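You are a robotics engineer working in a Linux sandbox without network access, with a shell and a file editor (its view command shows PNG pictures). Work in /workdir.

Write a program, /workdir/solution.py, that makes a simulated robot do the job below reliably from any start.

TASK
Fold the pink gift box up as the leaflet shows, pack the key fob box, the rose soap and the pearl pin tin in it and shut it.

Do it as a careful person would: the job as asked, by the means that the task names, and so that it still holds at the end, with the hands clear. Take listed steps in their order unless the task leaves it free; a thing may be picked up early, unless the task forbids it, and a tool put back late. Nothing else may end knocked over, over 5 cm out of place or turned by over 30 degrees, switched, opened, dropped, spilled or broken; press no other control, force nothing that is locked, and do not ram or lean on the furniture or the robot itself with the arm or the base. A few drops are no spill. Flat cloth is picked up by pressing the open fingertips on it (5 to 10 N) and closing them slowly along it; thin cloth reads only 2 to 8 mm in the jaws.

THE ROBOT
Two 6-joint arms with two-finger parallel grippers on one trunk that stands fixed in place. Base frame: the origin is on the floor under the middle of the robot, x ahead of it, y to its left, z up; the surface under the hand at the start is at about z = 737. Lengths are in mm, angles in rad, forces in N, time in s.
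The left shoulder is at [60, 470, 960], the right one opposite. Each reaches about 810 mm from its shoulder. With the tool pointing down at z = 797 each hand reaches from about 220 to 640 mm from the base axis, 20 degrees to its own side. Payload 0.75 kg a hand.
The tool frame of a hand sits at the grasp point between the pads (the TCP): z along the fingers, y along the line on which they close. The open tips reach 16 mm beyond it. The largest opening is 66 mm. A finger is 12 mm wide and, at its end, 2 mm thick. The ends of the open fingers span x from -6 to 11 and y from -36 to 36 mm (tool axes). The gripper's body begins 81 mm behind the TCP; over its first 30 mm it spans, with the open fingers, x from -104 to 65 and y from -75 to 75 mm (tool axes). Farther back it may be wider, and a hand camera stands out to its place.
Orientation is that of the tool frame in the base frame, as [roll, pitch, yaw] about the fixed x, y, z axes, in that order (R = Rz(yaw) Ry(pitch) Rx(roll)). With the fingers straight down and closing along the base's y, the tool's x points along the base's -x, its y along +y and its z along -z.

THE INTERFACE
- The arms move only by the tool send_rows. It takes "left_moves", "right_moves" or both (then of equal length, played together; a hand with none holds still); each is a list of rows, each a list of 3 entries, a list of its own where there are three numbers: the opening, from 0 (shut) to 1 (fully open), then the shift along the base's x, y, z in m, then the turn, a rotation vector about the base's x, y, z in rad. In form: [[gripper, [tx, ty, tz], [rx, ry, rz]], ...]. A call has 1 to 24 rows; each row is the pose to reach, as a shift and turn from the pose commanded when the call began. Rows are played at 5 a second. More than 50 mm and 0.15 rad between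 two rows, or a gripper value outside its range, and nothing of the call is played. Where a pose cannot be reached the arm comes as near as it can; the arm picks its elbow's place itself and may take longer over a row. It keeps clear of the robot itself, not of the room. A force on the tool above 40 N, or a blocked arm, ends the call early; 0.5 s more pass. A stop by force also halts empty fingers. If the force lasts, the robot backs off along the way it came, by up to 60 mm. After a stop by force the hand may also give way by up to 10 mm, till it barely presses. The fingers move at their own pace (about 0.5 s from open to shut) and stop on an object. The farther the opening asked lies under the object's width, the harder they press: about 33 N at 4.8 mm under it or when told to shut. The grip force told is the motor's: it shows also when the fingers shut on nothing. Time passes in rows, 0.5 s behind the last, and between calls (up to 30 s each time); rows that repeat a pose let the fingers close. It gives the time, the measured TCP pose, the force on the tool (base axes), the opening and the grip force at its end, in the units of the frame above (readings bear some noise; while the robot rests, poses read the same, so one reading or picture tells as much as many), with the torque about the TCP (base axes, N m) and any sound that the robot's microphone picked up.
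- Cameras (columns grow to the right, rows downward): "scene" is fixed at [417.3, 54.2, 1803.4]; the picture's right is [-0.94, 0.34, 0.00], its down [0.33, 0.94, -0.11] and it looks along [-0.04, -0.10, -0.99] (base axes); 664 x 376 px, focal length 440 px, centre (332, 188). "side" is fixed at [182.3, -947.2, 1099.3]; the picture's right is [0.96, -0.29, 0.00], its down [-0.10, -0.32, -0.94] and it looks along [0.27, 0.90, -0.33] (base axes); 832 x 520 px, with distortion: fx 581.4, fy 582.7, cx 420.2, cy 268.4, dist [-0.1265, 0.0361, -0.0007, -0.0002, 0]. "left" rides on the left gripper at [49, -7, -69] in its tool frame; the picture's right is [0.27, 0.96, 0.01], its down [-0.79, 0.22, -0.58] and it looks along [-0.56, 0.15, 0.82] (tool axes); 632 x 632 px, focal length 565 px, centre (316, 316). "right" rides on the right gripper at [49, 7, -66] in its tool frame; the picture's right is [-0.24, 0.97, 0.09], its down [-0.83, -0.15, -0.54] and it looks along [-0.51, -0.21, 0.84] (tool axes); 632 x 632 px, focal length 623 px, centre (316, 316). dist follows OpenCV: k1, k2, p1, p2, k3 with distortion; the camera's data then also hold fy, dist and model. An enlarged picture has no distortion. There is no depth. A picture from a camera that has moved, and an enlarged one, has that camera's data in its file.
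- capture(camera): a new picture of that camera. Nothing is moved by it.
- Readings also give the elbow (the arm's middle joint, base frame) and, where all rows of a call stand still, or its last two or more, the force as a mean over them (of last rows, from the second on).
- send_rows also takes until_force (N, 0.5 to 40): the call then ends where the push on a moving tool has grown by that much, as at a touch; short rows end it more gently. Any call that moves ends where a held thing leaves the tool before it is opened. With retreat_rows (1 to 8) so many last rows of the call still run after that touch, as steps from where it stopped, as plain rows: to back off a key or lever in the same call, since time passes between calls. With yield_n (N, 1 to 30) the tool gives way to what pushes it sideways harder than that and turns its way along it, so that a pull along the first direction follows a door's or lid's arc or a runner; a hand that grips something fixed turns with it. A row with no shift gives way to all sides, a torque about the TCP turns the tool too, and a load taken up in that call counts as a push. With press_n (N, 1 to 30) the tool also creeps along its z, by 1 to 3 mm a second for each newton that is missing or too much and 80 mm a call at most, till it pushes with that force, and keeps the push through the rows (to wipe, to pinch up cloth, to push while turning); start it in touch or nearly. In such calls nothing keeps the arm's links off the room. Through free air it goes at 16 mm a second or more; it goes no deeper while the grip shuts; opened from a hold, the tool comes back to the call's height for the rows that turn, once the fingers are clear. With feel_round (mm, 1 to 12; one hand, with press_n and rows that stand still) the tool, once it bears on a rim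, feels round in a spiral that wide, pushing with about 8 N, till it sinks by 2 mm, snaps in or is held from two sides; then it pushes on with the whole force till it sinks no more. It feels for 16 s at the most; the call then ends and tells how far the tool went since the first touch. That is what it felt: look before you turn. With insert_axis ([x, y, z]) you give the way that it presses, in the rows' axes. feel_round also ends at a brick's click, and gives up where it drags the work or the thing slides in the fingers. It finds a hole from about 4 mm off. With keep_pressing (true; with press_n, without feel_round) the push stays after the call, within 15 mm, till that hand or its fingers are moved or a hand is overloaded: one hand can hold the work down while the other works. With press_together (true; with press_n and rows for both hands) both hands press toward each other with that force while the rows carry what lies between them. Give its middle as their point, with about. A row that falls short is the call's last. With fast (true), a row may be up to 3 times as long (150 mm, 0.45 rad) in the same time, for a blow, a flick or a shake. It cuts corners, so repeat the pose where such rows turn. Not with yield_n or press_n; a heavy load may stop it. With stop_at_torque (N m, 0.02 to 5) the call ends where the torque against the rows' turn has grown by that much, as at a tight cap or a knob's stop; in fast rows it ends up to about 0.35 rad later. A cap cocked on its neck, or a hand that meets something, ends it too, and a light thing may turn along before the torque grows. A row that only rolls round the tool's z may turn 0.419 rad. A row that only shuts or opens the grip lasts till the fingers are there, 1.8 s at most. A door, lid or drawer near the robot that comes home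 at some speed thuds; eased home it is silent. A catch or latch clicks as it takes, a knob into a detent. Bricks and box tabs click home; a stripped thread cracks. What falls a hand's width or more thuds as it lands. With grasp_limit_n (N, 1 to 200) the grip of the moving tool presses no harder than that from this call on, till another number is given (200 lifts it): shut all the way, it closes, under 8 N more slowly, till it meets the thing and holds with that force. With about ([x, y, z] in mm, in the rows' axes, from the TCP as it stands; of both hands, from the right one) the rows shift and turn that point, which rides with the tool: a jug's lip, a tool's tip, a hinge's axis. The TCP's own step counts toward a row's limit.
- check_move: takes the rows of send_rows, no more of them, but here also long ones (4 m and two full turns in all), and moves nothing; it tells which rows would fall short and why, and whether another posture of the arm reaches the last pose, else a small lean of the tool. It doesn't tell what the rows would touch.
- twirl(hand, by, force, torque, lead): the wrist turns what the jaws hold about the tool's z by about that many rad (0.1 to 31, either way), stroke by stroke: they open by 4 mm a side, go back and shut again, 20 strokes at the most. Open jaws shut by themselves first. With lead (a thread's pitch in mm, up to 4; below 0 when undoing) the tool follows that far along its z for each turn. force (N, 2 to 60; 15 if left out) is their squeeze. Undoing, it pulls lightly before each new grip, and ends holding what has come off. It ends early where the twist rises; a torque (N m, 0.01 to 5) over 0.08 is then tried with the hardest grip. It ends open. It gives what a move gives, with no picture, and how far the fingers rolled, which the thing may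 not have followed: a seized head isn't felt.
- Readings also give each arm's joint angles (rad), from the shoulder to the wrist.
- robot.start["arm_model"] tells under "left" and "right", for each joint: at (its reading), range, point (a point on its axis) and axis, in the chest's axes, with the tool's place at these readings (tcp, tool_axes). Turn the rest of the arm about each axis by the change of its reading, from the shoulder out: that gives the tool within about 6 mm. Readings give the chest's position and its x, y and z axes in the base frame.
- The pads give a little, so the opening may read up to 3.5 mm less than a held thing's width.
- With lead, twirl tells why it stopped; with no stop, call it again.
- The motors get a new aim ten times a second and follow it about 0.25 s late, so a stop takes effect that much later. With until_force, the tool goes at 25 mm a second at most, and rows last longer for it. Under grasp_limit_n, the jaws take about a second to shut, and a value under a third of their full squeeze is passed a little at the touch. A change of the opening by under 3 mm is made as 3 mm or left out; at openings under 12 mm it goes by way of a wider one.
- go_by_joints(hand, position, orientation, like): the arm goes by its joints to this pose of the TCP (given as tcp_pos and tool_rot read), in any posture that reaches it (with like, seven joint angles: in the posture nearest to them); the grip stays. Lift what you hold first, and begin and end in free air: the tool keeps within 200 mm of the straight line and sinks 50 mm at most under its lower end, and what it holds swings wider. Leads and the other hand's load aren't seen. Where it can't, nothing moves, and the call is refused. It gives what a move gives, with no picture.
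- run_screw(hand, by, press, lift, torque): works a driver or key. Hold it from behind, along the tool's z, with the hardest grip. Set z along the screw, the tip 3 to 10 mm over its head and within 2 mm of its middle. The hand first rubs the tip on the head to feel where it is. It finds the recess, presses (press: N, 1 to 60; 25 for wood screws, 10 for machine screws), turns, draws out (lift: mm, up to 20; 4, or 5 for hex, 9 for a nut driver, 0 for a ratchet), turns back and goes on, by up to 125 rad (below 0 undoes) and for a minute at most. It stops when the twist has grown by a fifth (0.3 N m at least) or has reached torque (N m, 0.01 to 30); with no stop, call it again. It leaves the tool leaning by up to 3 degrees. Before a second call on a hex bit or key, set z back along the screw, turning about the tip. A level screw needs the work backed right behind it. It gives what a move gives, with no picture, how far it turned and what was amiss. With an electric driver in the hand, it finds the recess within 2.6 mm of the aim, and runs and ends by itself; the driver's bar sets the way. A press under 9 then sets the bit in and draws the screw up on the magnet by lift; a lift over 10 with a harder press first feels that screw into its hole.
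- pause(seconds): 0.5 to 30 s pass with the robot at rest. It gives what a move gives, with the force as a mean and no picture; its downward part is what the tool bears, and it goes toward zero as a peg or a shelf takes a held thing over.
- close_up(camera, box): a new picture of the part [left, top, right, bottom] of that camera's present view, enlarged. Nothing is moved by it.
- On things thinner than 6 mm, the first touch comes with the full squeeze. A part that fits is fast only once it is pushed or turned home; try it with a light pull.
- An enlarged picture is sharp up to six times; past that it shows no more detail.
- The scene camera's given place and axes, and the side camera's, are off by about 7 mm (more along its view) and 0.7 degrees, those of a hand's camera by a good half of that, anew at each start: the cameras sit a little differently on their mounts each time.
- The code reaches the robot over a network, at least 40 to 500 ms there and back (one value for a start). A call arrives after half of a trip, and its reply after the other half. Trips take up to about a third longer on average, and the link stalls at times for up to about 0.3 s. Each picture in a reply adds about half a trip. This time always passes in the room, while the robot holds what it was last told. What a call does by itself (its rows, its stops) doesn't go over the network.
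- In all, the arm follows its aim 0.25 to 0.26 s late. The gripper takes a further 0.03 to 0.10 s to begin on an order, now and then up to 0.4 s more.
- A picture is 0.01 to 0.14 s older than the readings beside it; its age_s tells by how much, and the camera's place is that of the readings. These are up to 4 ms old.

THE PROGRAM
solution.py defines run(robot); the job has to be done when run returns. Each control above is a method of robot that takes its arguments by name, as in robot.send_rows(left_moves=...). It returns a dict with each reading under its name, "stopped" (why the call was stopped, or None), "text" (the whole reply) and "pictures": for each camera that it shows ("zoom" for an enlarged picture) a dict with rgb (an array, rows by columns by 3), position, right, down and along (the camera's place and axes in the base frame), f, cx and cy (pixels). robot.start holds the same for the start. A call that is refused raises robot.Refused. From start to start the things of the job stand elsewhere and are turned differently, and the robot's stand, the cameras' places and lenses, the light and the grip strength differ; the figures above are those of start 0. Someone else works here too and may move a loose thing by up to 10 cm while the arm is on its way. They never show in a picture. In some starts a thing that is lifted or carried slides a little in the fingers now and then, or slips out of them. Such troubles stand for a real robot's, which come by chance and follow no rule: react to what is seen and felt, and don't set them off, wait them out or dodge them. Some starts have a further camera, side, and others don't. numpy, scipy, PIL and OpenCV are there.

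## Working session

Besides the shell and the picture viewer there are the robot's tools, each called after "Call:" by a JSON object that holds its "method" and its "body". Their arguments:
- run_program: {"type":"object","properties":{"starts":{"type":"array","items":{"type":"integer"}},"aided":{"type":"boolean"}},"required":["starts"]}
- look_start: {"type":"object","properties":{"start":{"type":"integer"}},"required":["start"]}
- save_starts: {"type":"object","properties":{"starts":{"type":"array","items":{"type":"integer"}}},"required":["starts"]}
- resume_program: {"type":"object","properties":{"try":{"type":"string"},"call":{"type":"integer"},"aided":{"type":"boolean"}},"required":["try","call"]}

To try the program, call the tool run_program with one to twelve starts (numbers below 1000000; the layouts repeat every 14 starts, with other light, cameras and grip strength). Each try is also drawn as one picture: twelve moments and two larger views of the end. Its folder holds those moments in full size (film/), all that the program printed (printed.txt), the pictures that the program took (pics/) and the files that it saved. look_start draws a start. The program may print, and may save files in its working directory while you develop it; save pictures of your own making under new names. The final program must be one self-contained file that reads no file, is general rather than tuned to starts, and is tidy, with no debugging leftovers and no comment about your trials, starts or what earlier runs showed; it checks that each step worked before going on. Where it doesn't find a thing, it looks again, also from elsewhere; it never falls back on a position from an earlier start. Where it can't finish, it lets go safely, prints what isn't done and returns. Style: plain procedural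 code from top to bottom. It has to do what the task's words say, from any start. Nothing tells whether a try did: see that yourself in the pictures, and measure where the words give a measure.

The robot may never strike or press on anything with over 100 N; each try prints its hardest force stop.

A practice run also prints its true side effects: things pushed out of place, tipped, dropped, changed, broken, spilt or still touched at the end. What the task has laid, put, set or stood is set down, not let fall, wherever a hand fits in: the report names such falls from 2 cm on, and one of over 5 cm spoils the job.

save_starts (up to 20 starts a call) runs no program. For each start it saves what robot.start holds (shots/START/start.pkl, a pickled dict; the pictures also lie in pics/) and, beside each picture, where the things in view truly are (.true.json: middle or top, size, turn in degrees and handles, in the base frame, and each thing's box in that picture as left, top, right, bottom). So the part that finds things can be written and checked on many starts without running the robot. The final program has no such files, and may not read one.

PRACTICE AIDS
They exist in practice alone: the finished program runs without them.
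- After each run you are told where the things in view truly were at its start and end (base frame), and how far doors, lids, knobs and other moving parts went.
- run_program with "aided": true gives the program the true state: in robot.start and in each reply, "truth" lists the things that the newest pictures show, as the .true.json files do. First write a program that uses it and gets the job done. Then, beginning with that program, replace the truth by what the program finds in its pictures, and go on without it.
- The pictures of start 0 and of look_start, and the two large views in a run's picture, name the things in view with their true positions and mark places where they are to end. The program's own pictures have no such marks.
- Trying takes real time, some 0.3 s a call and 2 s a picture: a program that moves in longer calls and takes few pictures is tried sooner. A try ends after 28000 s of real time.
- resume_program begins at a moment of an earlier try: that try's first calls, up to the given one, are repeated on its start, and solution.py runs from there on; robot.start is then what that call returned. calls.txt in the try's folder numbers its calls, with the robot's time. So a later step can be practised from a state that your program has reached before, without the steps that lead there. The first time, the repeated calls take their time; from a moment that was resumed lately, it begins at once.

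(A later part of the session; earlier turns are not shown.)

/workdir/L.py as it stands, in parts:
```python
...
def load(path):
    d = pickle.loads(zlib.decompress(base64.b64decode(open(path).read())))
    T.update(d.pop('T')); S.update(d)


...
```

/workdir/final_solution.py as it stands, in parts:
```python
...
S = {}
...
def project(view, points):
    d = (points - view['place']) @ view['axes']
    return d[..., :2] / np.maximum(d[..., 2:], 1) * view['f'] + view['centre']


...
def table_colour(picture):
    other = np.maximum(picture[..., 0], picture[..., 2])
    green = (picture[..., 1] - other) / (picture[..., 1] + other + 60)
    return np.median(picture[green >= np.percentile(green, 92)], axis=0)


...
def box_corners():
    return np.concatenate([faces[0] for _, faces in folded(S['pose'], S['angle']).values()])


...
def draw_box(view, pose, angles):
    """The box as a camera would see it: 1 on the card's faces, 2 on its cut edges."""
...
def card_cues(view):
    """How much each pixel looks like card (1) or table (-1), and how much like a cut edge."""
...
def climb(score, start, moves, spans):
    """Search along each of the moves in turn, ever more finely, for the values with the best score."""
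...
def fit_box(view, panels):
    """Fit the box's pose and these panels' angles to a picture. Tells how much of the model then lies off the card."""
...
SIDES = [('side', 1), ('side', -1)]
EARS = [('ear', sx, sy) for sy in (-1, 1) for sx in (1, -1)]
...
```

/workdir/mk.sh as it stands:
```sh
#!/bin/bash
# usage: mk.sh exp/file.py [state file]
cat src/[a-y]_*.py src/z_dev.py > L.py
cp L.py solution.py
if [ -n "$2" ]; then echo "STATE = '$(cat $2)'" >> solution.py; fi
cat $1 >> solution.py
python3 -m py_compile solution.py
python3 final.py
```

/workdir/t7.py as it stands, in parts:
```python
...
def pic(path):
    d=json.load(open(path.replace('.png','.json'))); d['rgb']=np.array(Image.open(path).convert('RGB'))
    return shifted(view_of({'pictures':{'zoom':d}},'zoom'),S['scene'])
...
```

View /workdir/runs/118_start812353/film.png

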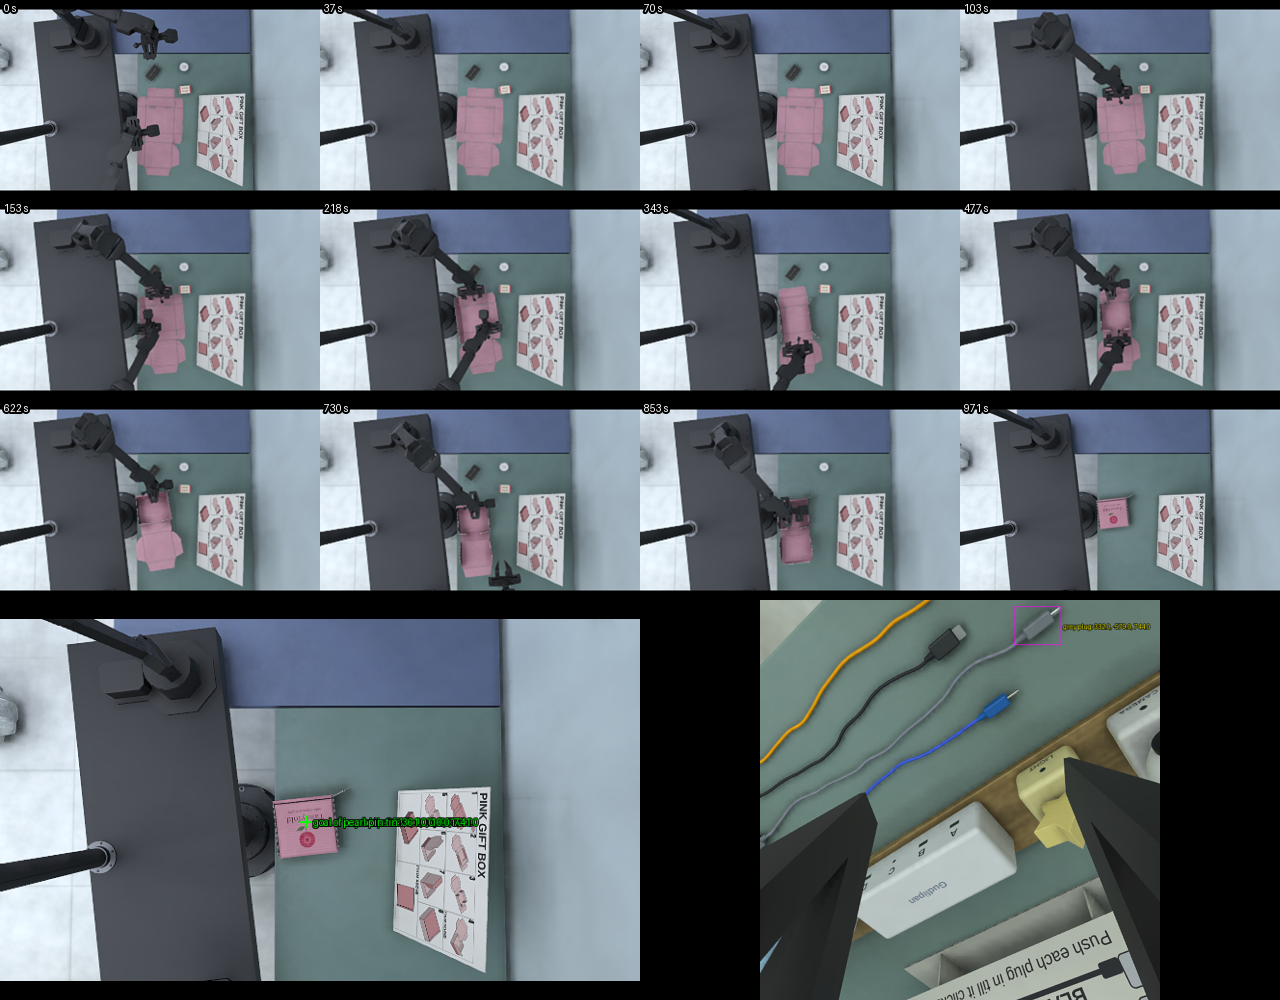

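```bash
cd /workdir && python3 - <<'E'
import cv2,glob,numpy as np
d='/workdir/runs/118_start812353/pics/'
ims=[]
for n in [169,176,181,218,219,225,230,251,257,278,284,316]:
    f='%03d_zoom.png'%n
    im=cv2.resize(cv2.imread(d+f),(400,400)); cv2.putText(im,f,(5,20),0,0.6,(0,255,255),2); ims.append(im)
cv2.imwrite('/workdir/v/a.png',np.vstack([np.hstack(ims[i:i+4]) for i in range(0,12,4)]))
E
sed -n '/^def let_go/,/^def on_wall/p' src/f_fold.py
```

```text
def let_go(h, opening=0.7, rise=75):
    push(h, to(grip=opening), to(), to(), aim(h)[0] + rise * Z, speed=120, grasp_limit_n=200)


def easy_across(h, place, across, lean=20):
    """Axes of fingers that close along a level line, and lean about it, if they can, by so many degrees."""
    along = cross(across, Z)
    along = along * np.sign(along @ heading(h, place))
    choices = []
    for tilt in np.radians(np.arange(0, 41, 5)):
        for x, dislike in ((along, 0), (-along, 0.2)):
            R = frame(np.sin(tilt) * along - np.cos(tilt) * Z, x)
            choices.append((2 * strain(h, place, R)**2 + abs(tilt - np.radians(lean)) + dislike, R))
    return min(choices, key=lambda c: c[0])[1]


def hold_down(h, place, across, force, opening, lean=20):
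    """Press on a place with both fingertips of a hand."""
    R = easy_across(h, place, across, lean)
    tip = place + 5 * abs(R[2, 0]) * Z
    hover(h, tip, R, opening)
    move(h, tip + 12 * Z)
    push(h, tip, to(force=-force * Z))


def draw_back(h, goal):
    """Draw the box to the goal, if it lies elsewhere, with the hand that holds it down."""
    for slack in (10, 18):
        if np.linalg.norm((S['pose'] - goal) * [1, 0.7, 0, 2]) > slack:
            draw_to(goal, h)
            look()


def hold_box(h, y, force, goal, lean=20):
    """Hold the box down at y on its middle line, and bring it to the goal."""
    before = S['pose']
    hold_down(h, at(0, y, CARD), way(1, 0), force, 1, lean)
    look()
    require(np.linalg.norm(S['pose'] - before) < 20, 'the box has been moved')
    draw_back(h, goal)


def fold_ear(h, ear, angle):
    """Pinch an ear from above and twist it round its crease into the box."""
    (_, sx, sy), first = ear, S['angle'][ear]
    hinge, spin = at(86.5 * sx, 78.3 * sy, 35), sx * sy
    choices = []
    for lean in np.arange(0, 0.4, 0.05):
        for flip in (1, -1):
            tilt = turn(cross(heading(h, hinge), Z), np.degrees(lean))
            R = frame(-Z, way(0, sy * flip))
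            path = [(hinge + turn(Z, spin * a) @ way(0, 36 * sy), tilt @ turn(Z, spin * a) @ R)
                    for a in np.linspace(max(first, 15), angle, 22)]
            jump = np.abs(np.diff([tip_joints(h, *p)[5] for p in path])).max()
            choices.append((2 * max(strain(h, *p) for p in path[::3])**2 + 2 * lean + jump, path))
    path = min(choices, key=lambda c: c[0])[1]
    tip = hinge + turn(Z, spin * first) @ way(0, 36 * sy)
    hover(h, tip, path[0][1], 0.8, height=60)
    move(h, tip)
    push(h, path[0][0], to(grip=0), rest=3, grasp_limit_n=200)
    S['angle'][ear] = 85
    push(h, *[to(*p) for p in path[1:]], speed=100)
    tr('twisted' + G(h), h)  # DEV
    push(h, *[to(*p) for p in path[:10:-1]], speed=100)
    let_go(h, 0.5, 60)


def polar(r, a):
    return r * np.array([np.cos(np.radians(a)), np.sin(np.radians(a))])


def press_over(h, sx, angle):
    """Push a standing side right over and press it down, so that it springs back only to upright."""
    hinge, out = at(86.5 * sx, 25, CARD / 2), way(sx, 0)
    now = min(S['angle']['side', sx], 85)

    def finger(a, r, behind=2.5):
        return hinge + (polar(r, a) + polar(behind, a - 90)) @ [out, Z]

    def reached():
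        return np.degrees(np.arctan2((tip_now(h) - hinge)[2], (tip_now(h) - hinge) @ out))
    start = hinge + (polar(53, now)[0] + 25) * out + polar(36, now)[1] * Z
    hover(h, start, easy_across(h, hinge, out, 15), 0, height=55)
    move(h, start)
    push(h, *[finger(a, 41) for a in np.linspace(now, 105, 3)])
    for a in [115, 125, 135, *range(141, 178, 4)]:
        if reached() < angle and felt(h) < 25:
            insist(h, finger(a, 47))
    for force in range(3, 19, 3):
        if reached() < angle and felt(h) < 34:
            push(h, to(force=-force * unit(Z + 0.3 * out)), rest=3)
    tr('pressed %.0f' % reached(), h)  # DEV
    relax(h)
    push(h, *[finger(a, 44) for a in (145, 130, 110, 90, 75)], finger(75, 44) + 40 * Z, speed=100)


SIDES = [('side', 1), ('side', -1)]
EARS = [('ear', sx, sy) for sy in (-1, 1) for sx in (1, -1)]


def under(angle, *panels):
    """Those of these panels that are folded by less than this angle."""
    return [name for name in panels if S['angle'][name] < angle]


def lift_sides():
    """Crease the sides that still lie flat."""
    front, rear = roles()
    look(*SIDES)
    for sx, x, y in ((near_side(), 395, 30), (-near_side(), 365, 45)):
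        if under(45, ('side', sx)):
            hold_box(front, -115, 9, station(x, -20))
            raise_flap(rear, ('side', sx), at(86.5 * sx, y), 53)
            S['angle']['side', sx] = 62
            let_go(rear)
            let_go(front, 1)
            park(*HANDS)
            look(*SIDES)
    require(not under(45, *SIDES), 'a side does not stay up')


def square_sides():
    """Press the sides that lean outward further over."""
    front, rear = roles()
    look(*SIDES, *EARS)
    for least, angle in ((87, 149.5), (86, 154.5)):
        if under(least, *SIDES):
            hold_box(front, -115, 14, station(370, -20))
            for _, sx in under(least, *SIDES):
                S['angle'].update({('ear', sx, 1): -25, ('ear', sx, -1): -25})
                press_over(rear, sx, angle)
                S['angle']['side', sx] = 90
            let_go(front, 1)
            park(*HANDS)
            look(*SIDES, *EARS)
    require(not under(82, *SIDES), 'a side does not stand upright')


def fold_ears():
    """Twist the ears that do not yet stand across the tray."""
    look(*SIDES, *EARS)
    for angle in (162, 172):
        for h, sy, y in zip(roles(), (-1, 1), (118, -120)):
            if ears := under(78, ('ear', 1, sy), ('ear', -1, sy)):
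                hold_box(OTHER[h], y, 9, station(365, -5), 25)
                for ear in ears:
                    fold_ear(h, ear, angle)
                let_go(OTHER[h], 1)
                park(*HANDS)
                look(*SIDES, *EARS)
    require(not under(74, *EARS), 'an ear does not stay in')


def on_wall(angle, r):
```

View /workdir/v/a.png

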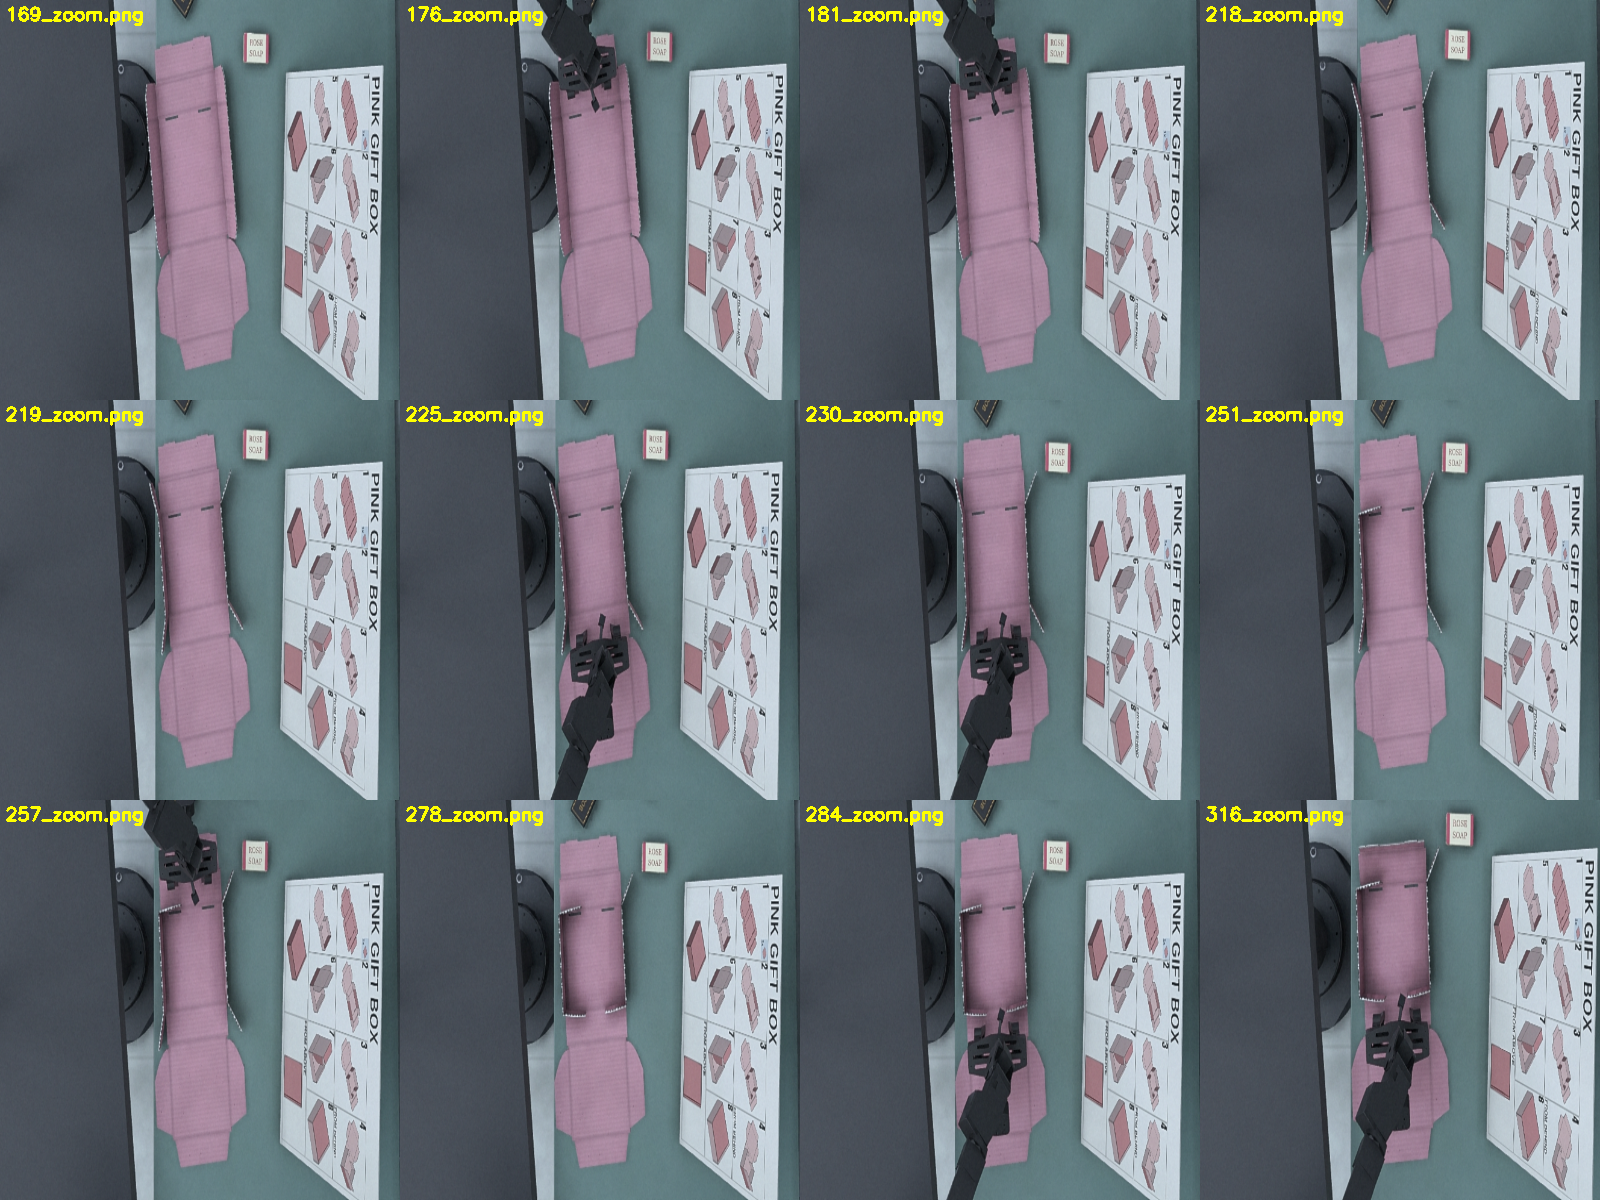

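```bash
cd /workdir && cat src/e_track.py
```

```text
# ---------------------------------------------------------------- following the box as it is folded

def strip(half, start, end, end_half=None):
    return [(-half, start), (half, start), (end_half or half, end), (-(end_half or half), end)]


def list_panels():
    """Each panel of the blank: the panel it hangs on, the way out from its crease, that crease's distance, its outline."""
    panels = {'base': (None, Y, 0, strip(86.5, -81.6, 81.7)),
              'front': ('base', -Y, 81.6, strip(88, -81.6, -134.5)),
              'top': ('front', -Y, 134.5, strip(83.7, -134.5, -141.2)),
              'inner': ('top', -Y, 141.2, strip(83.7, -141.2, -193.5, 80.7)),
              'back': ('base', Y, 81.7, strip(86.5, 81.7, 134.6)),
              'lid': ('back', Y, 134.6, strip(82.1, 134.6, 287.2)),
              'flap': ('lid', Y, 287.2, strip(77.5, 287.2, 333.5, 66))}
    ear = np.array([(90, 78.3), (137.5, 78.3), (137.5, 119), (127.5, 138.3), (90, 138.3)])
    wing = np.array([p for p in OUTLINE if p[0] > 82 and 140 < p[1] < 285])
    for sx in (1, -1):
        panels['side', sx] = ('base', sx * X, 86.5, np.array(strip(79.5, 86.5, 139.5))[:, ::-1] * [sx, 1])
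        panels['wing', sx] = ('lid', sx * X, 82.1, wing * [sx, 1])
        for sy in (1, -1):
            panels['ear', sx, sy] = (('side', sx), sy * Y, 78.3, ear * [sx, sy])
    return {name: (parent, out, far, np.c_[outline, np.zeros(len(outline))]) for name, (parent, out, far, outline) in panels.items()}


def cut_edges(name):
    """Those edges of a panel that are no creases: the numbers of their two corners, and their outward normal."""
    corners = PANELS[name][3]
    creases = [p[1:3] for other, p in PANELS.items() if p[0] and name in (other, p[0])]
    edges = []
    for i in range(len(corners)):
        pair = [i, (i + 1) % len(corners)]
        if all(np.abs(corners[pair] @ out - far).max() > 1.5 for out, far in creases):
            normal = unit(cross(corners[pair[1]] - corners[i], Z))
            edges.append((pair, normal * np.sign(normal @ (corners[i] - corners.mean(0)))))
    return edges


PANELS = list_panels()
CUTS = {name: cut_edges(name) for name in PANELS}


def folded(pose, angles):
    """For each panel its axes, and the corners of its two faces."""
    frames, shapes = {None: (turn(Z, pose[3]), pose[:3] + CARD / 2 * Z)}, {}
    for name, (parent, out, far, corners) in PANELS.items():
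        R, p = frames[parent]
        bent = R @ turn(cross(out, Z), angles.get(name, 0))
        frames[name] = bent, p + (R - bent) @ out * far
        middle = corners @ bent.T + frames[name][1]
        shapes[name] = bent, np.array([middle + bent[:, 2], middle - bent[:, 2]])
    return shapes


def box_corners():
    return np.concatenate([faces[0] for _, faces in folded(S['pose'], S['angle']).values()])


def fine_pixels(view, points):
    return np.round(16 * np.clip(project(view, points), -4e3, 4e3)).astype(np.int32)


def draw_box(view, pose, angles):
    """The box as a camera would see it: 1 on the card's faces, 2 on its cut edges."""
    image = np.zeros(view['rgb'].shape[:2], np.uint8)
    for name, (R, faces) in sorted(folded(pose, angles).items(), key=lambda item: item[1][1][..., 2].mean()):
        uv, toward = fine_pixels(view, faces), unit(view['place'] - faces[0, 0]) @ R
        cv2.fillConvexPoly(image, cv2.convexHull(uv.reshape(-1, 2)), 1, shift=4)
        for (i, j), normal in CUTS[name]:
            if normal @ toward > 0.55:
                cv2.fillConvexPoly(image, uv[[0, 0, 1, 1], [i, j, j, i]], 2, shift=4)
    return image


def card_cues(view):
    """How much each pixel looks like card (1) or table (-1), and how much like a cut edge."""
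    scale = view['f'] / np.linalg.norm(view['place'] - S['pose'][:3])
    pink, grey = pinkness(view['rgb']), view['rgb'].min(2)
    low, high = np.percentile(pink, (10, 94))
    card = np.clip((2 * pink - low - high) / (high - low) * 1.3, -1, 1).astype(np.float32)
    table = S['table'][view['camera']]
    red, light = tones(view['rgb'], table)
    robot = (view['rgb'].max(2) < 0.47 * table[1]) | (card < 0) & (red > 0.06) & (light < -0.45)
    neither = (np.abs(card) < 0.7) | robot
    known = 1 - cv2.morphologyEx(np.uint8(neither), cv2.MORPH_OPEN, disc(11 * scale + 4))
    ridge = cv2.morphologyEx(grey, cv2.MORPH_CLOSE, disc(4 * scale + 4)) - cv2.morphologyEx(grey, cv2.MORPH_OPEN, disc(4 * scale + 4))
    ridge = cv2.GaussianBlur(np.minimum(ridge / np.median(grey[card > 0.7]) / 0.4, 1), (0, 0), 0.8 * scale)
    return card * known, (ridge - 0.2) * cv2.erode(known, disc(5 * scale)), scale


def climb(score, start, moves, spans):
    """Search along each of the moves in turn, ever more finely, for the values with the best score."""
    best = np.array(start, float)
    for span, count in spans:
        for move in moves:
            best = max((best + t * move for t in np.linspace(-span, span, count)), key=score)
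    return best


def settle(differences, start, doubt, blurs):
    """The values near start that make pictures of differences the smallest, as they are blurred less and less."""
    def misses(v, blur):
        shrink = min(0.5, 1 / blur)
        small = [cv2.resize(image, None, fx=shrink, fy=shrink, interpolation=cv2.INTER_AREA) for image in differences(v)]
        return np.r_[np.ravel([cv2.GaussianBlur(image, (0, 0), blur * shrink) for image in small]) / shrink, 5 * (v - start) / doubt]
    best = np.array(start, float)
    for blur in blurs:
        for _ in range(3):
            steps = np.diag(doubt) * min(0.5, 0.1 * blur)
            slopes = np.array([misses(best + step, blur) - misses(best - step, blur) for step in steps]) / 2
            change = np.linalg.solve(slopes @ slopes.T, slopes @ misses(best, blur)) @ steps
            best = min((best - t * change for t in (0, 0.5, 1, 2, 3)), key=lambda v: np.sum(misses(v, blur)**2))
    return best


def fit_box(view, panels):
    """Fit the box's pose and these panels' angles to a picture. Tells how much of the model then lies off the card."""
    card, ridge, scale = card_cues(view)
    if S['clicks']:  # gifts may now hide the tray's floor
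        for cue in (card, ridge):
            cv2.fillConvexPoly(cue, fine_pixels(view, at(*np.transpose(strip(68, -68, 68)), TALL)), 0, shift=4)
    start = np.r_[np.delete(S['pose'], 2), [S['angle'][name] for name in panels]]

    def drawn(v):
        return draw_box(view, np.insert(v[:3], 2, S['pose'][2]), {**S['angle'], **dict(zip(panels, v[3:]))})

    def differences(v):
        image = drawn(v)
        return [((image > 0) * np.float32(2) - 1) * np.abs(card) - card, (ridge != 0) * ((image == 2) - np.maximum(ridge, 0))]

    def score(v):
        image = drawn(v)
        below = sum(max(0, -a) for name, a in zip(panels, v[3:]) if PANELS[name][0] == 'base')
        return (card[image > 0].sum() + 1.5 * ridge[image == 2].sum()) / scale**2 - 1.2 * np.abs(v - start)[3:].sum() - 50 * below
    doubt = np.r_[8, 8, 4, np.full(len(panels), 10)]
    best = settle(differences, start, doubt, scale * np.array([12, 5]))
    best = climb(score, best, np.eye(len(start))[3:], ((50, 27), (12, 11)))
    best = settle(differences, best, doubt, scale * np.array([4, 3, 2, 1.5]))
    S['pose'] = np.insert(best[:3], 2, S['pose'][2])
    S['angle'].update(zip(panels, best[3:]))
    return np.mean(card[drawn(best) > 0] < -0.5)


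def look(*panels):
    """Find with the scene camera where the box now is, and how far these panels are folded."""
    for margin in (30, 160, 30):
        corners = box_corners()
        view = scene_view(np.concatenate([corners + margin * d for d in (X, -X, Y, -Y)]))
        if margin > 100:
            card = card_cues(view)[0]
            S['pose'] = climb(lambda pose: card[draw_box(view, pose, S['angle']) > 0].sum(), S['pose'],
                              np.diag([1, 1, 0, 0.4])[[0, 1, 3]], ((120, 21), (60, 21), (30, 21), (10, 11)))
        elif fit_box(view, panels) < 0.03:
            return
    raise RuntimeError('the box does not look as it should')
```

```bash
cd /workdir && cat t7.py | head -30; sed -n '/^def view_of/,/^def from_above/p' src/c_see.py | head -60; grep -h twisted runs/1[01]*/printed.txt | awk '{print $3}' | cut -d/ -f1 | sort -n | uniq -c | tr '\n' ';'
```

```text
from L import *
import json,sys
from PIL import Image
def pic(path):
    d=json.load(open(path.replace('.png','.json'))); d['rgb']=np.array(Image.open(path).convert('RGB'))
    return shifted(view_of({'pictures':{'zoom':d}},'zoom'),S['scene'])
if __name__=='__main__':
    load('runs/%s/%s.state'%(sys.argv[1],sys.argv[2]))
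    v=pic('runs/%s/pics/%s_zoom.png'%(sys.argv[1],sys.argv[3]))
    print(S['pose'],fit_box(v,[]),S['pose'])
    card=card_cues(v)[0]; im=v['rgb'].astype(np.uint8).copy()
    im[cv2.morphologyEx(np.uint8(draw_box(v,S['pose'],S['angle'])>0),cv2.MORPH_GRADIENT,np.ones((2,2)))>0]=(255,255,0)
    cv2.imwrite('v/a.png',cv2.resize(np.hstack([im[...,::-1],np.dstack([np.uint8(127+127*card)]*3)]),None,fx=.7,fy=.7,interpolation=cv2.INTER_AREA))
def view_of(reply, name):
    """A reply's picture with its camera; a hand's camera also in the tool's axes."""
    pic = reply['pictures'][name]
    axes = Rotation.from_matrix(np.column_stack([pic['right'], pic['down'], pic['along']])).as_matrix()
    rgb = cv2.GaussianBlur(np.asarray(pic['rgb'], np.float32), (0, 0), 0.9)
    return dict(camera=name.replace('zoom', 'scene'), rgb=rgb, place=np.array(pic['position'], float), axes=axes, f=pic['f'],
                centre=np.array([pic['cx'], pic['cy']]) - 0.5, hidden=np.zeros(rgb.shape[:2], np.float32))


def shifted(view, change):
    """The view from a camera moved by change[:3] (mm) and turned by change[3:] (degrees)."""
    return dict(view, place=view['place'] + change[:3], axes=rot(np.radians(change[3:])) @ view['axes'])


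def scene_view(points=None):
    """A picture by the scene camera, enlarged on these points if there are any."""
    if points is None:
        view = view_of(S['robot'].capture(camera='scene'), 'scene')
    else:
        whole = shifted(S['whole'], S['scene'])
        size = np.array(whole['rgb'].shape[1::-1])
        uv = project(whole, np.asarray(points))
        half = np.minimum(size * np.max((np.ptp(uv, axis=0) + 16) / size) / 2, size / 2)
        middle = np.clip((uv.min(0) + uv.max(0)) / 2, half, size - half)
        box = np.r_[middle - half, middle + half].round().astype(int).tolist()
        view = view_of(S['robot'].close_up(camera='scene', box=box), 'zoom')
    return shifted(view, S['scene'])


def hand_view(h):
    """A picture by a hand's camera, placed where the calibration says."""
    view = view_of(S['robot'].capture(camera=h), h)
    p, R = read_pose(h)
    place, axes = S['mount'].setdefault(h, (R.T @ (view['place'] - p), R.T @ view['axes']))
    q = ik(h, p, R)
    p, R = fk(h, q + S['offset'][h])
    return dict(view, place=p + R @ place, axes=R @ axes, joints=q, hidden=S['fingers'].get(h, view['hidden']))


def search_views():
    """Pictures of the table: by the scene camera, then by each hand from several places."""
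    yield scene_view()
    for h in HANDS:
        views = []
        for bearing in (-5, 20, 45):
            out = turn(Z, MIRROR[h] * bearing) @ X
            swing({h: (SHOULDER[h] + 270 * out + 90 * Z, frame(-Z, -out))}, 1.0)
            views.append(hand_view(h))
        park(h)
        yield from views


def project(view, points):
    d = (points - view['place']) @ view['axes']
    return d[..., :2] / np.maximum(d[..., 2:], 1) * view['f'] + view['centre']


def sample(image, uv, outside=0):
    uv = np.clip(uv, -9e3, 9e3).astype(np.float32)
    return cv2.remap(image, uv[..., 0], uv[..., 1], cv2.INTER_LINEAR, borderValue=outside)
      4 1.9;      3 2.0;      4 2.1;      5 2.2;      1 2.5;      3 2.6;      2 2.7;      7 2.8;      1 2.9;      2 3.0;      2 3.2;      1 3.3;      1 3.5;      1 6.6;      2 6.8;      1 6.9;      3 7.0;      3 7.3;      1 7.4;      3 7.6;      1 7.8;      2 8.1;      1 8.2;      1 8.3;      1 8.9;
```

```bash
cd /workdir && cat > t20.py <<'E'
from t7 import *
d='runs/118_start812353/pics/'
load('runs/115_start154003/lifted.state')
S['scene']=np.zeros(6)
S['table']['scene']=table_colour(pic(d+'005_zoom.png')['rgb'])
v=pic(d+'169_zoom.png')
card=card_cues(v)[0]
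S['pose'] = climb(lambda pose: card[draw_box(v, pose, S['angle']) > 0].sum(), S['pose'],np.diag([1, 1, 0, 0.4])[[0, 1, 3]], ((60, 21), (30, 21), (10, 11)))
def fit(n,*p):
    v=pic(d+'%03d_zoom.png'%n); r=fit_box(v,p); print(n,round(r,3),S['pose'],[round(S['angle'][k]) for k in SIDES+EARS]); return v
fit(169,*SIDES,*EARS); fit(181)
S['angle'].update(dict.fromkeys(EARS,-25)); S['angle'].update(dict.fromkeys(SIDES,90))
fit(218,*SIDES,*EARS); v=fit(219,*SIDES,*EARS)
def show(v):
    card,ridge,_=card_cues(v); im=v['rgb'].astype(np.uint8).copy()
    im[cv2.morphologyEx(np.uint8(draw_box(v,S['pose'],S['angle'])),cv2.MORPH_GRADIENT,np.ones((2,2)))>0]=(255,255,0)
    uv=project(v,box_corners()); a,b=np.maximum(uv.min(0)-30,0).astype(int),(uv.max(0)+30).astype(int)
    return np.hstack([x[a[1]:b[1],a[0]:b[0]] for x in (im[...,::-1],np.dstack([np.uint8(127+127*card)]*3),np.dstack([np.uint8(60+190*ridge)]*3))])
a=show(v)
fit(225);fit(230)
S['angle'].update(dict.fromkeys(EARS[:2],85))
v=fit(251,*SIDES,*EARS); b=show(v)
cv2.imwrite('v/a.png',np.hstack([cv2.resize(x,None,fx=600/len(x),fy=600/len(x))[:599] for x in (a,b)]))
E
python3 t20.py
```

```text
169 0.0 [363.1 -41.  739.1 181.2] [63, 64, 3, 1, 1, 1]
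181 0.001 [370.2 -43.9 739.1 180.2] [63, 64, 3, 1, 1, 1]
218 0.002 [371.  -44.8 739.1 180.5] [89, 93, -15, -38, -17, -39]
219 0.002 [371.  -44.5 739.1 180.6] [89, 93, -15, -38, -17, -38]
225 0.002 [371.  -44.5 739.1 180.6] [89, 93, -15, -38, -17, -38]
230 0.003 [375.  -22.2 739.1 177.9] [89, 93, -15, -38, -17, -38]
251 0.002 [375.3 -22.8 739.1 178.1] [89, 89, 83, 95, -17, -37]
```

View /workdir/v/a.png

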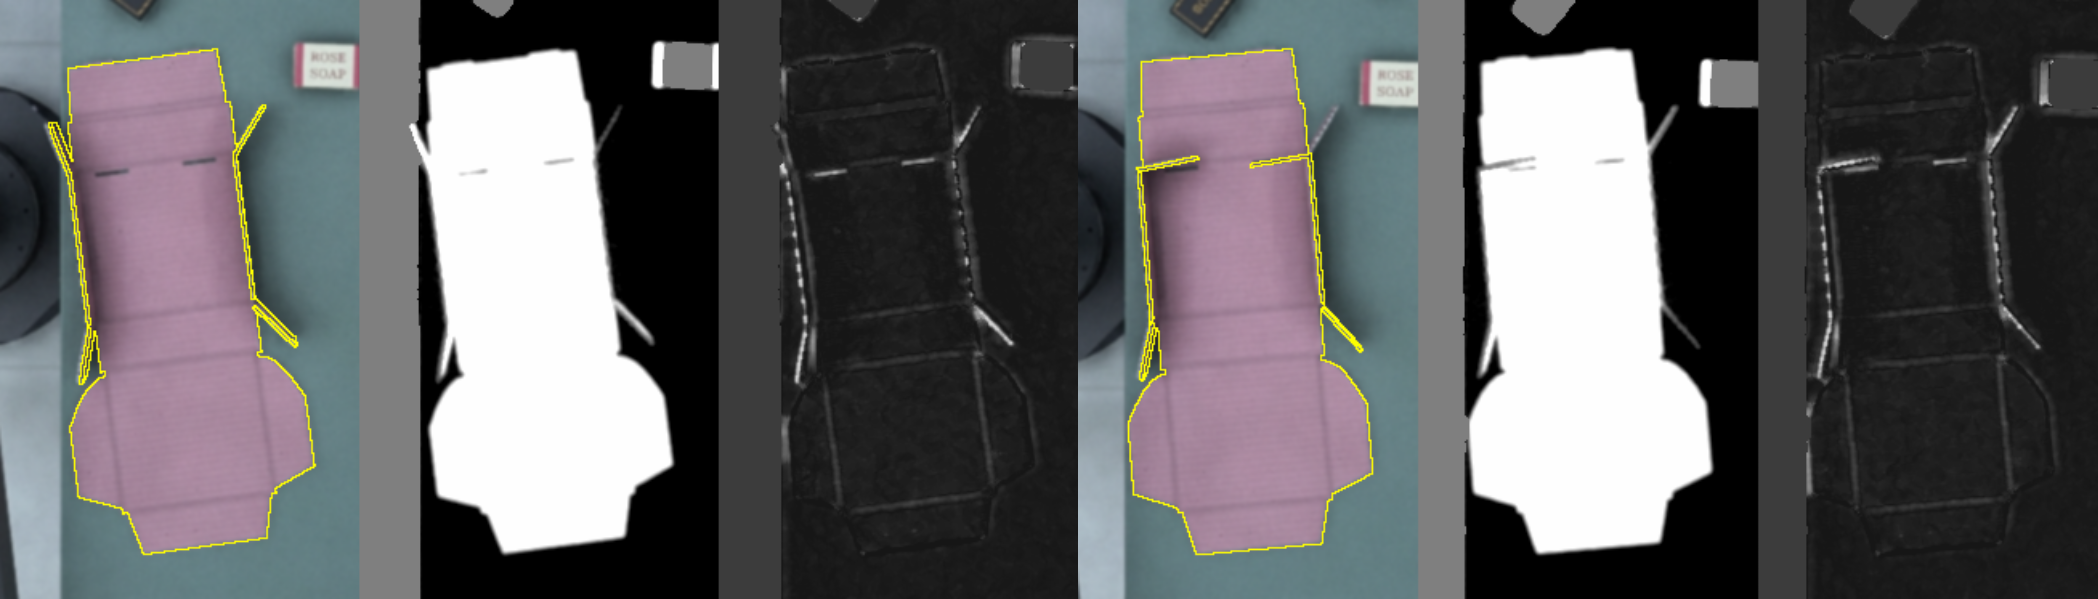

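```bash
cd /workdir && awk '{printf "%s:%.1f%s ", $1, $2-p, ($4=="send_rows"?"":"*"); p=$2}' runs/118_start812353/calls.txt | tr ' ' '\n' | sed -n '195,262p' | tr '\n' ' '; python3 - <<'E'
import json
for n in (219,225,230,251,257,278): print(n, {k:v for k,v in json.load(open('/workdir/runs/118_start812353/pics/%d_zoom.json'%n)).items() if k in('time','age_s')})
E
sed -n '110,157p' src/z_dev.py | cut -c1-160
```

```text
195:1.3 196:0.0* 197:5.0 198:1.4 199:1.4 200:2.5 201:4.6 202:0.9 203:3.0 204:2.1 205:4.0 206:1.4 207:2.0 208:4.5 209:1.0 210:2.9 211:2.2 212:2.3 213:4.7 214:1.8 215:0.0* 216:5.6 217:1.2 218:1.5 219:1.6 220:0.1* 221:5.0 222:1.3 223:1.4 224:2.5 225:4.6 226:1.0 227:2.9 228:2.2 229:4.0 230:1.3 231:2.6 232:4.5 233:1.0 234:3.0 235:2.1 236:2.4 237:4.6 238:1.2 239:0.1* 240:1.0* 241:5.4 242:1.3 243:1.6 244:1.5 245:0.1* 246:4.6 247:1.5 248:1.2 249:1.5 250:1.8 251:2.0 252:2.1 253:1.6 254:1.7 255:1.6 256:3.8 257:1.1 258:1.6 259:1.7 260:1.6 261:1.6 262:1.5 219 {'age_s': 0.108}
225 {'age_s': 0.085}
230 {'age_s': 0.098}
251 {'age_s': 0.102}
257 {'age_s': 0.098}
278 {'age_s': 0.065}
    robot = dev_begin(robot)
    S['scene'] = np.zeros(6)
    park(*HANDS)
    S['pose'], view = find_blank(737)
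    calibrate(S['pose'], view)
    x, f, n = S.pop('debug'); print(n, np.abs(f).max())
    mark_truth(); save('cal')



def peek(h, p, r=20):
    v = hand_view(h); uv = project(v, p); w = max(52, r * v['f'] / np.linalg.norm(p - v['place']))
    uv = np.clip(uv, w, 631 - w)
    S['robot'].close_up(camera=h, box=[int(uv[0] - w), int(uv[1] - w), int(uv[0] + w), int(uv[1] + w)])



def gift_note(g, before=None):
    if g is None:
        print('   gift none'); return
    s = '   %s score %.2f at %s fit %s' % (g['name'], g['score'], g['place'][:2].round(), g['fit'][1:3].round())
    if before is not None: s += ' moved %s %.0f' % ((g['place'] - before['place'])[:2], (g['yaw'] - before['yaw'] + 90) % 180 - 90)
    print(s)


KEYS = {'right side': ('side', 1), 'left side': ('side', -1), 'right front ear': ('ear', 1, -1), 'left front ear': ('ear', -1, -1), 'right back ear': ('ear', 1,
plain_look = look


def look(*panels):
    before = S['pose']
    try:
        plain_look(*panels)
    finally:
        s = '[%d] LOOK %s moved %s' % (S['robot'].n, np.delete(S['pose'], 2).round(), np.delete(S['pose'] - before, 2).round())
        if 't0' in S:
            e = S['pose'] - true_pose(); e[3] = (e[3] + 180) % 360 - 180; s += ' err %s' % np.delete(e, 2).round()
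        for k, v in KEYS.items():
            if v in panels: s += ' %s %.0f' % (SHORT[k], S['angle'][v]) + ('(%s%.0f)' % ('' if k in T['fresh'] else '~', T[k]['now']) if k in T else '')
        print(re.sub(r'\.(?=[ \]])', '', s))


def failure(e):
    import traceback
    tr('FAILED', *HANDS); print([(f.name, f.lineno) for f in traceback.extract_tb(e.__traceback__)][1:]); S['fails'] = S.get('fails', 0) + 1
    if 'pose' in S:
        top(r=250)
        if 'sidecam' in S: side(r=200)
```

```bash
cd /workdir && cat > exp/r0.py <<'E'


def run(robot):
    print(robot.start['text'][:700])
    robot.capture(camera='left'); robot.capture(camera='scene')
E
./mk.sh exp/r0.py
```

```text
(no output)
```

Call:
{"method": "resume_program", "body": {"try": "118_start812353", "call": 206}}

```text
start 812353: the program ran to its end; ended at 380 s after 2 calls; force stops 0; side effects: order box back is still touched; picture: runs/119_start812353/film.png
truly, at the start (base frame, mm): pink gift box middle [395.0, -35.0, 739.0], turned 170.0 degrees; key fob box middle [388.0, 256.0, 747.0], turned -134.0 degrees; pink gift box inside top [395.0, -37.0, 741.0], turned 170.0 degrees; rose soap middle [569.0, 128.0, 747.0], turned -1.0 degrees; pearl pin tin middle [581.0, 265.0, 748.0], turned -14.0 degrees; pink gift box right side middle [284.0, -17.0, 739.0], turned to -0.0 degrees (shut 90.0, open 0.0); pink gift box right back ear middle [266.0, -123.0, 739.0], turned to 0.0 degrees (shut 90.0, open 0.0); pink gift box back wall middle [377.0, -142.0, 739.0], turned to -0.0 degrees (shut 90.0, open 0.0); pink gift box right front ear middle [302.0, 89.0, 739.0], turned to -0.0 degrees (shut 90.0, open 0.0); pink gift box right lid wing middle [259.0, -230.0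, 739.0], turned to 0.0 degrees (shut 90.0, open 0.0); pink gift box front wall middle [414.0, 71.0, 739.0], turned to -0.0 degrees (shut 90.0, open 0.0); pink gift box lid middle [360.0, -244.0, 739.0], turned to 0.0 degrees (shut 90.0, open 0.0); pink gift box wall top middle [419.0, 101.0, 739.0], turned to -0.0 degrees (shut 90.0, open 0.0); pink gift box left side middle [507.0, -54.0, 739.0], turned to -0.0 degrees (shut 90.0, open 0.0); pink gift box left back ear middle [489.0, -160.0, 739.0], turned to 0.0 degrees (shut 90.0, open 0.0); pink gift box inner wall middle [423.0, 130.0, 739.0], turned to -0.0 degrees (shut 90.0, open 0.0)
truly, at the end (base frame, mm): pink gift box middle [376.0, -6.0, 739.0], turned 178.0 degrees; key fob box middle [388.0, 256.0, 747.0], turned -134.0 degrees; pink gift box inside top [376.0, -7.0, 741.0], turned 178.0 degrees; rose soap middle [569.0, 133.0, 747.0], turned -9.0 degrees; pearl pin tin middle [581.0, 265.0, 748.0], turned -14.0 degrees; pink gift box back wall middle [372.0, -114.0, 739.0], turned to -0.0 degrees (shut 90.0, open 0.0); pink gift box left front ear middle [484.0, 92.0, 765.0], turned to -36.1 degrees (shut 90.0, open 0.0); pink gift box lid middle [368.0, -217.0, 739.0], turned to 0.1 degrees (shut 90.0, open 0.0); pink gift box right back ear middle [275.0, -108.0, 765.0], turned to -18.0 degrees (shut 90.0, open 0.0); pink gift box front wall middle [380.0, 103.0, 739.0], turned to 0.0 degrees (shut 90.0, open 0.0); pink gift box wall top middle [381.0, 132.0, 739.0], turned to 1.1 degrees (shut 90.0, open 0.0); pink gift box inner wall middle [382.0, 162.0, 740.0], turned to 0.1 degrees (shut 90.0, open 0.0); pink gift box left back ear middle [476.0, -111.0, 765.0], turned to -36.4 degrees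 (shut 90.0, open 0.0); pink gift box left side middle [462.0, -9.0, 766.0], turned to 89.4 degrees (shut 90.0, open 0.0); pink gift box right lid wing middle [265.0, -216.0, 739.0], turned to 0.2 degrees (shut 90.0, open 0.0); pink gift box left lid wing middle [470.0, -224.0, 739.0], turned to 0.1 degrees (shut 90.0, open 0.0)
truly, parts that move: pink gift box right side turns from 90 (shut) to 0 (open) degrees: -0 at the start, -0 to 152.9 on the way, 87.8 at the end; pink gift box right back ear turns from 90 (shut) to 0 (open) degrees: 0 at the start, -41.9 to 0 on the way, -18 at the end; pink gift box back wall turns from 90 (shut) to 0 (open) degrees: -0 at the start, -1.5 to 0.6 on the way, -0 at the end; pink gift box right front ear turns from 90 (shut) to 0 (open) degrees: -0 at the start, -41.6 to 158 on the way, 84.2 at the end; pink gift box right lid wing turns from 90 (shut) to 0 (open) degrees: 0 at the start, 0 to 0.2 on the way, 0.2 at the end; pink gift box front wall turns from 90 (shut) to 0 (open) degrees: -0 at the start, -2 to 1.2 on the way, 0 at the end; pink gift box lid turns from 90 (shut) to 0 (open) degrees: 0 at the start, -0.1 to 0.1 on the way, 0.1 at the end; pink gift box wall top turns from 90 (shut) to 0 (open) degrees: -0 at the start, -0.1 to 1.5 on the way, 1.1 at the end
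time: 379.5
left_tcp_pos: [460.8, 102.7, 788.7]
left_tool_rot: [3.006, 0.178, 1.789]
left_contact_force: [0.9, -1.6, 2.1]
left_mean force: [1.07, -1.17, 1.82]
left_torque: [0.14, 0.08, -0.03]
left_gripper_width: 52.9
left_grasp_force: 0.1
left_joint angles: [0.745, 0.735, 0.0, 1.396, -0.017, 0.789, -0.585]
left_elbow: [240.0, 304.0, 1142.9]
right_tcp_pos: [371.6, -132.9, 758.5]
right_tool_rot: [-3.098, -0.209, 1.436]
right_contact_force: [0.6, 2.9, 15.6]
right_mean force: [0.72, 3.3, 16.19]
right_torque: [0.05, -0.04, -0.1]
right_gripper_width: 65.2
right_grasp_force: 0.0
right_joint angles: [0.754, 0.62, 0.0, 1.754, 0.278, 0.649, 2.241]
right_elbow: [223.2, -318.1, 1169.8]
left joints allow
```

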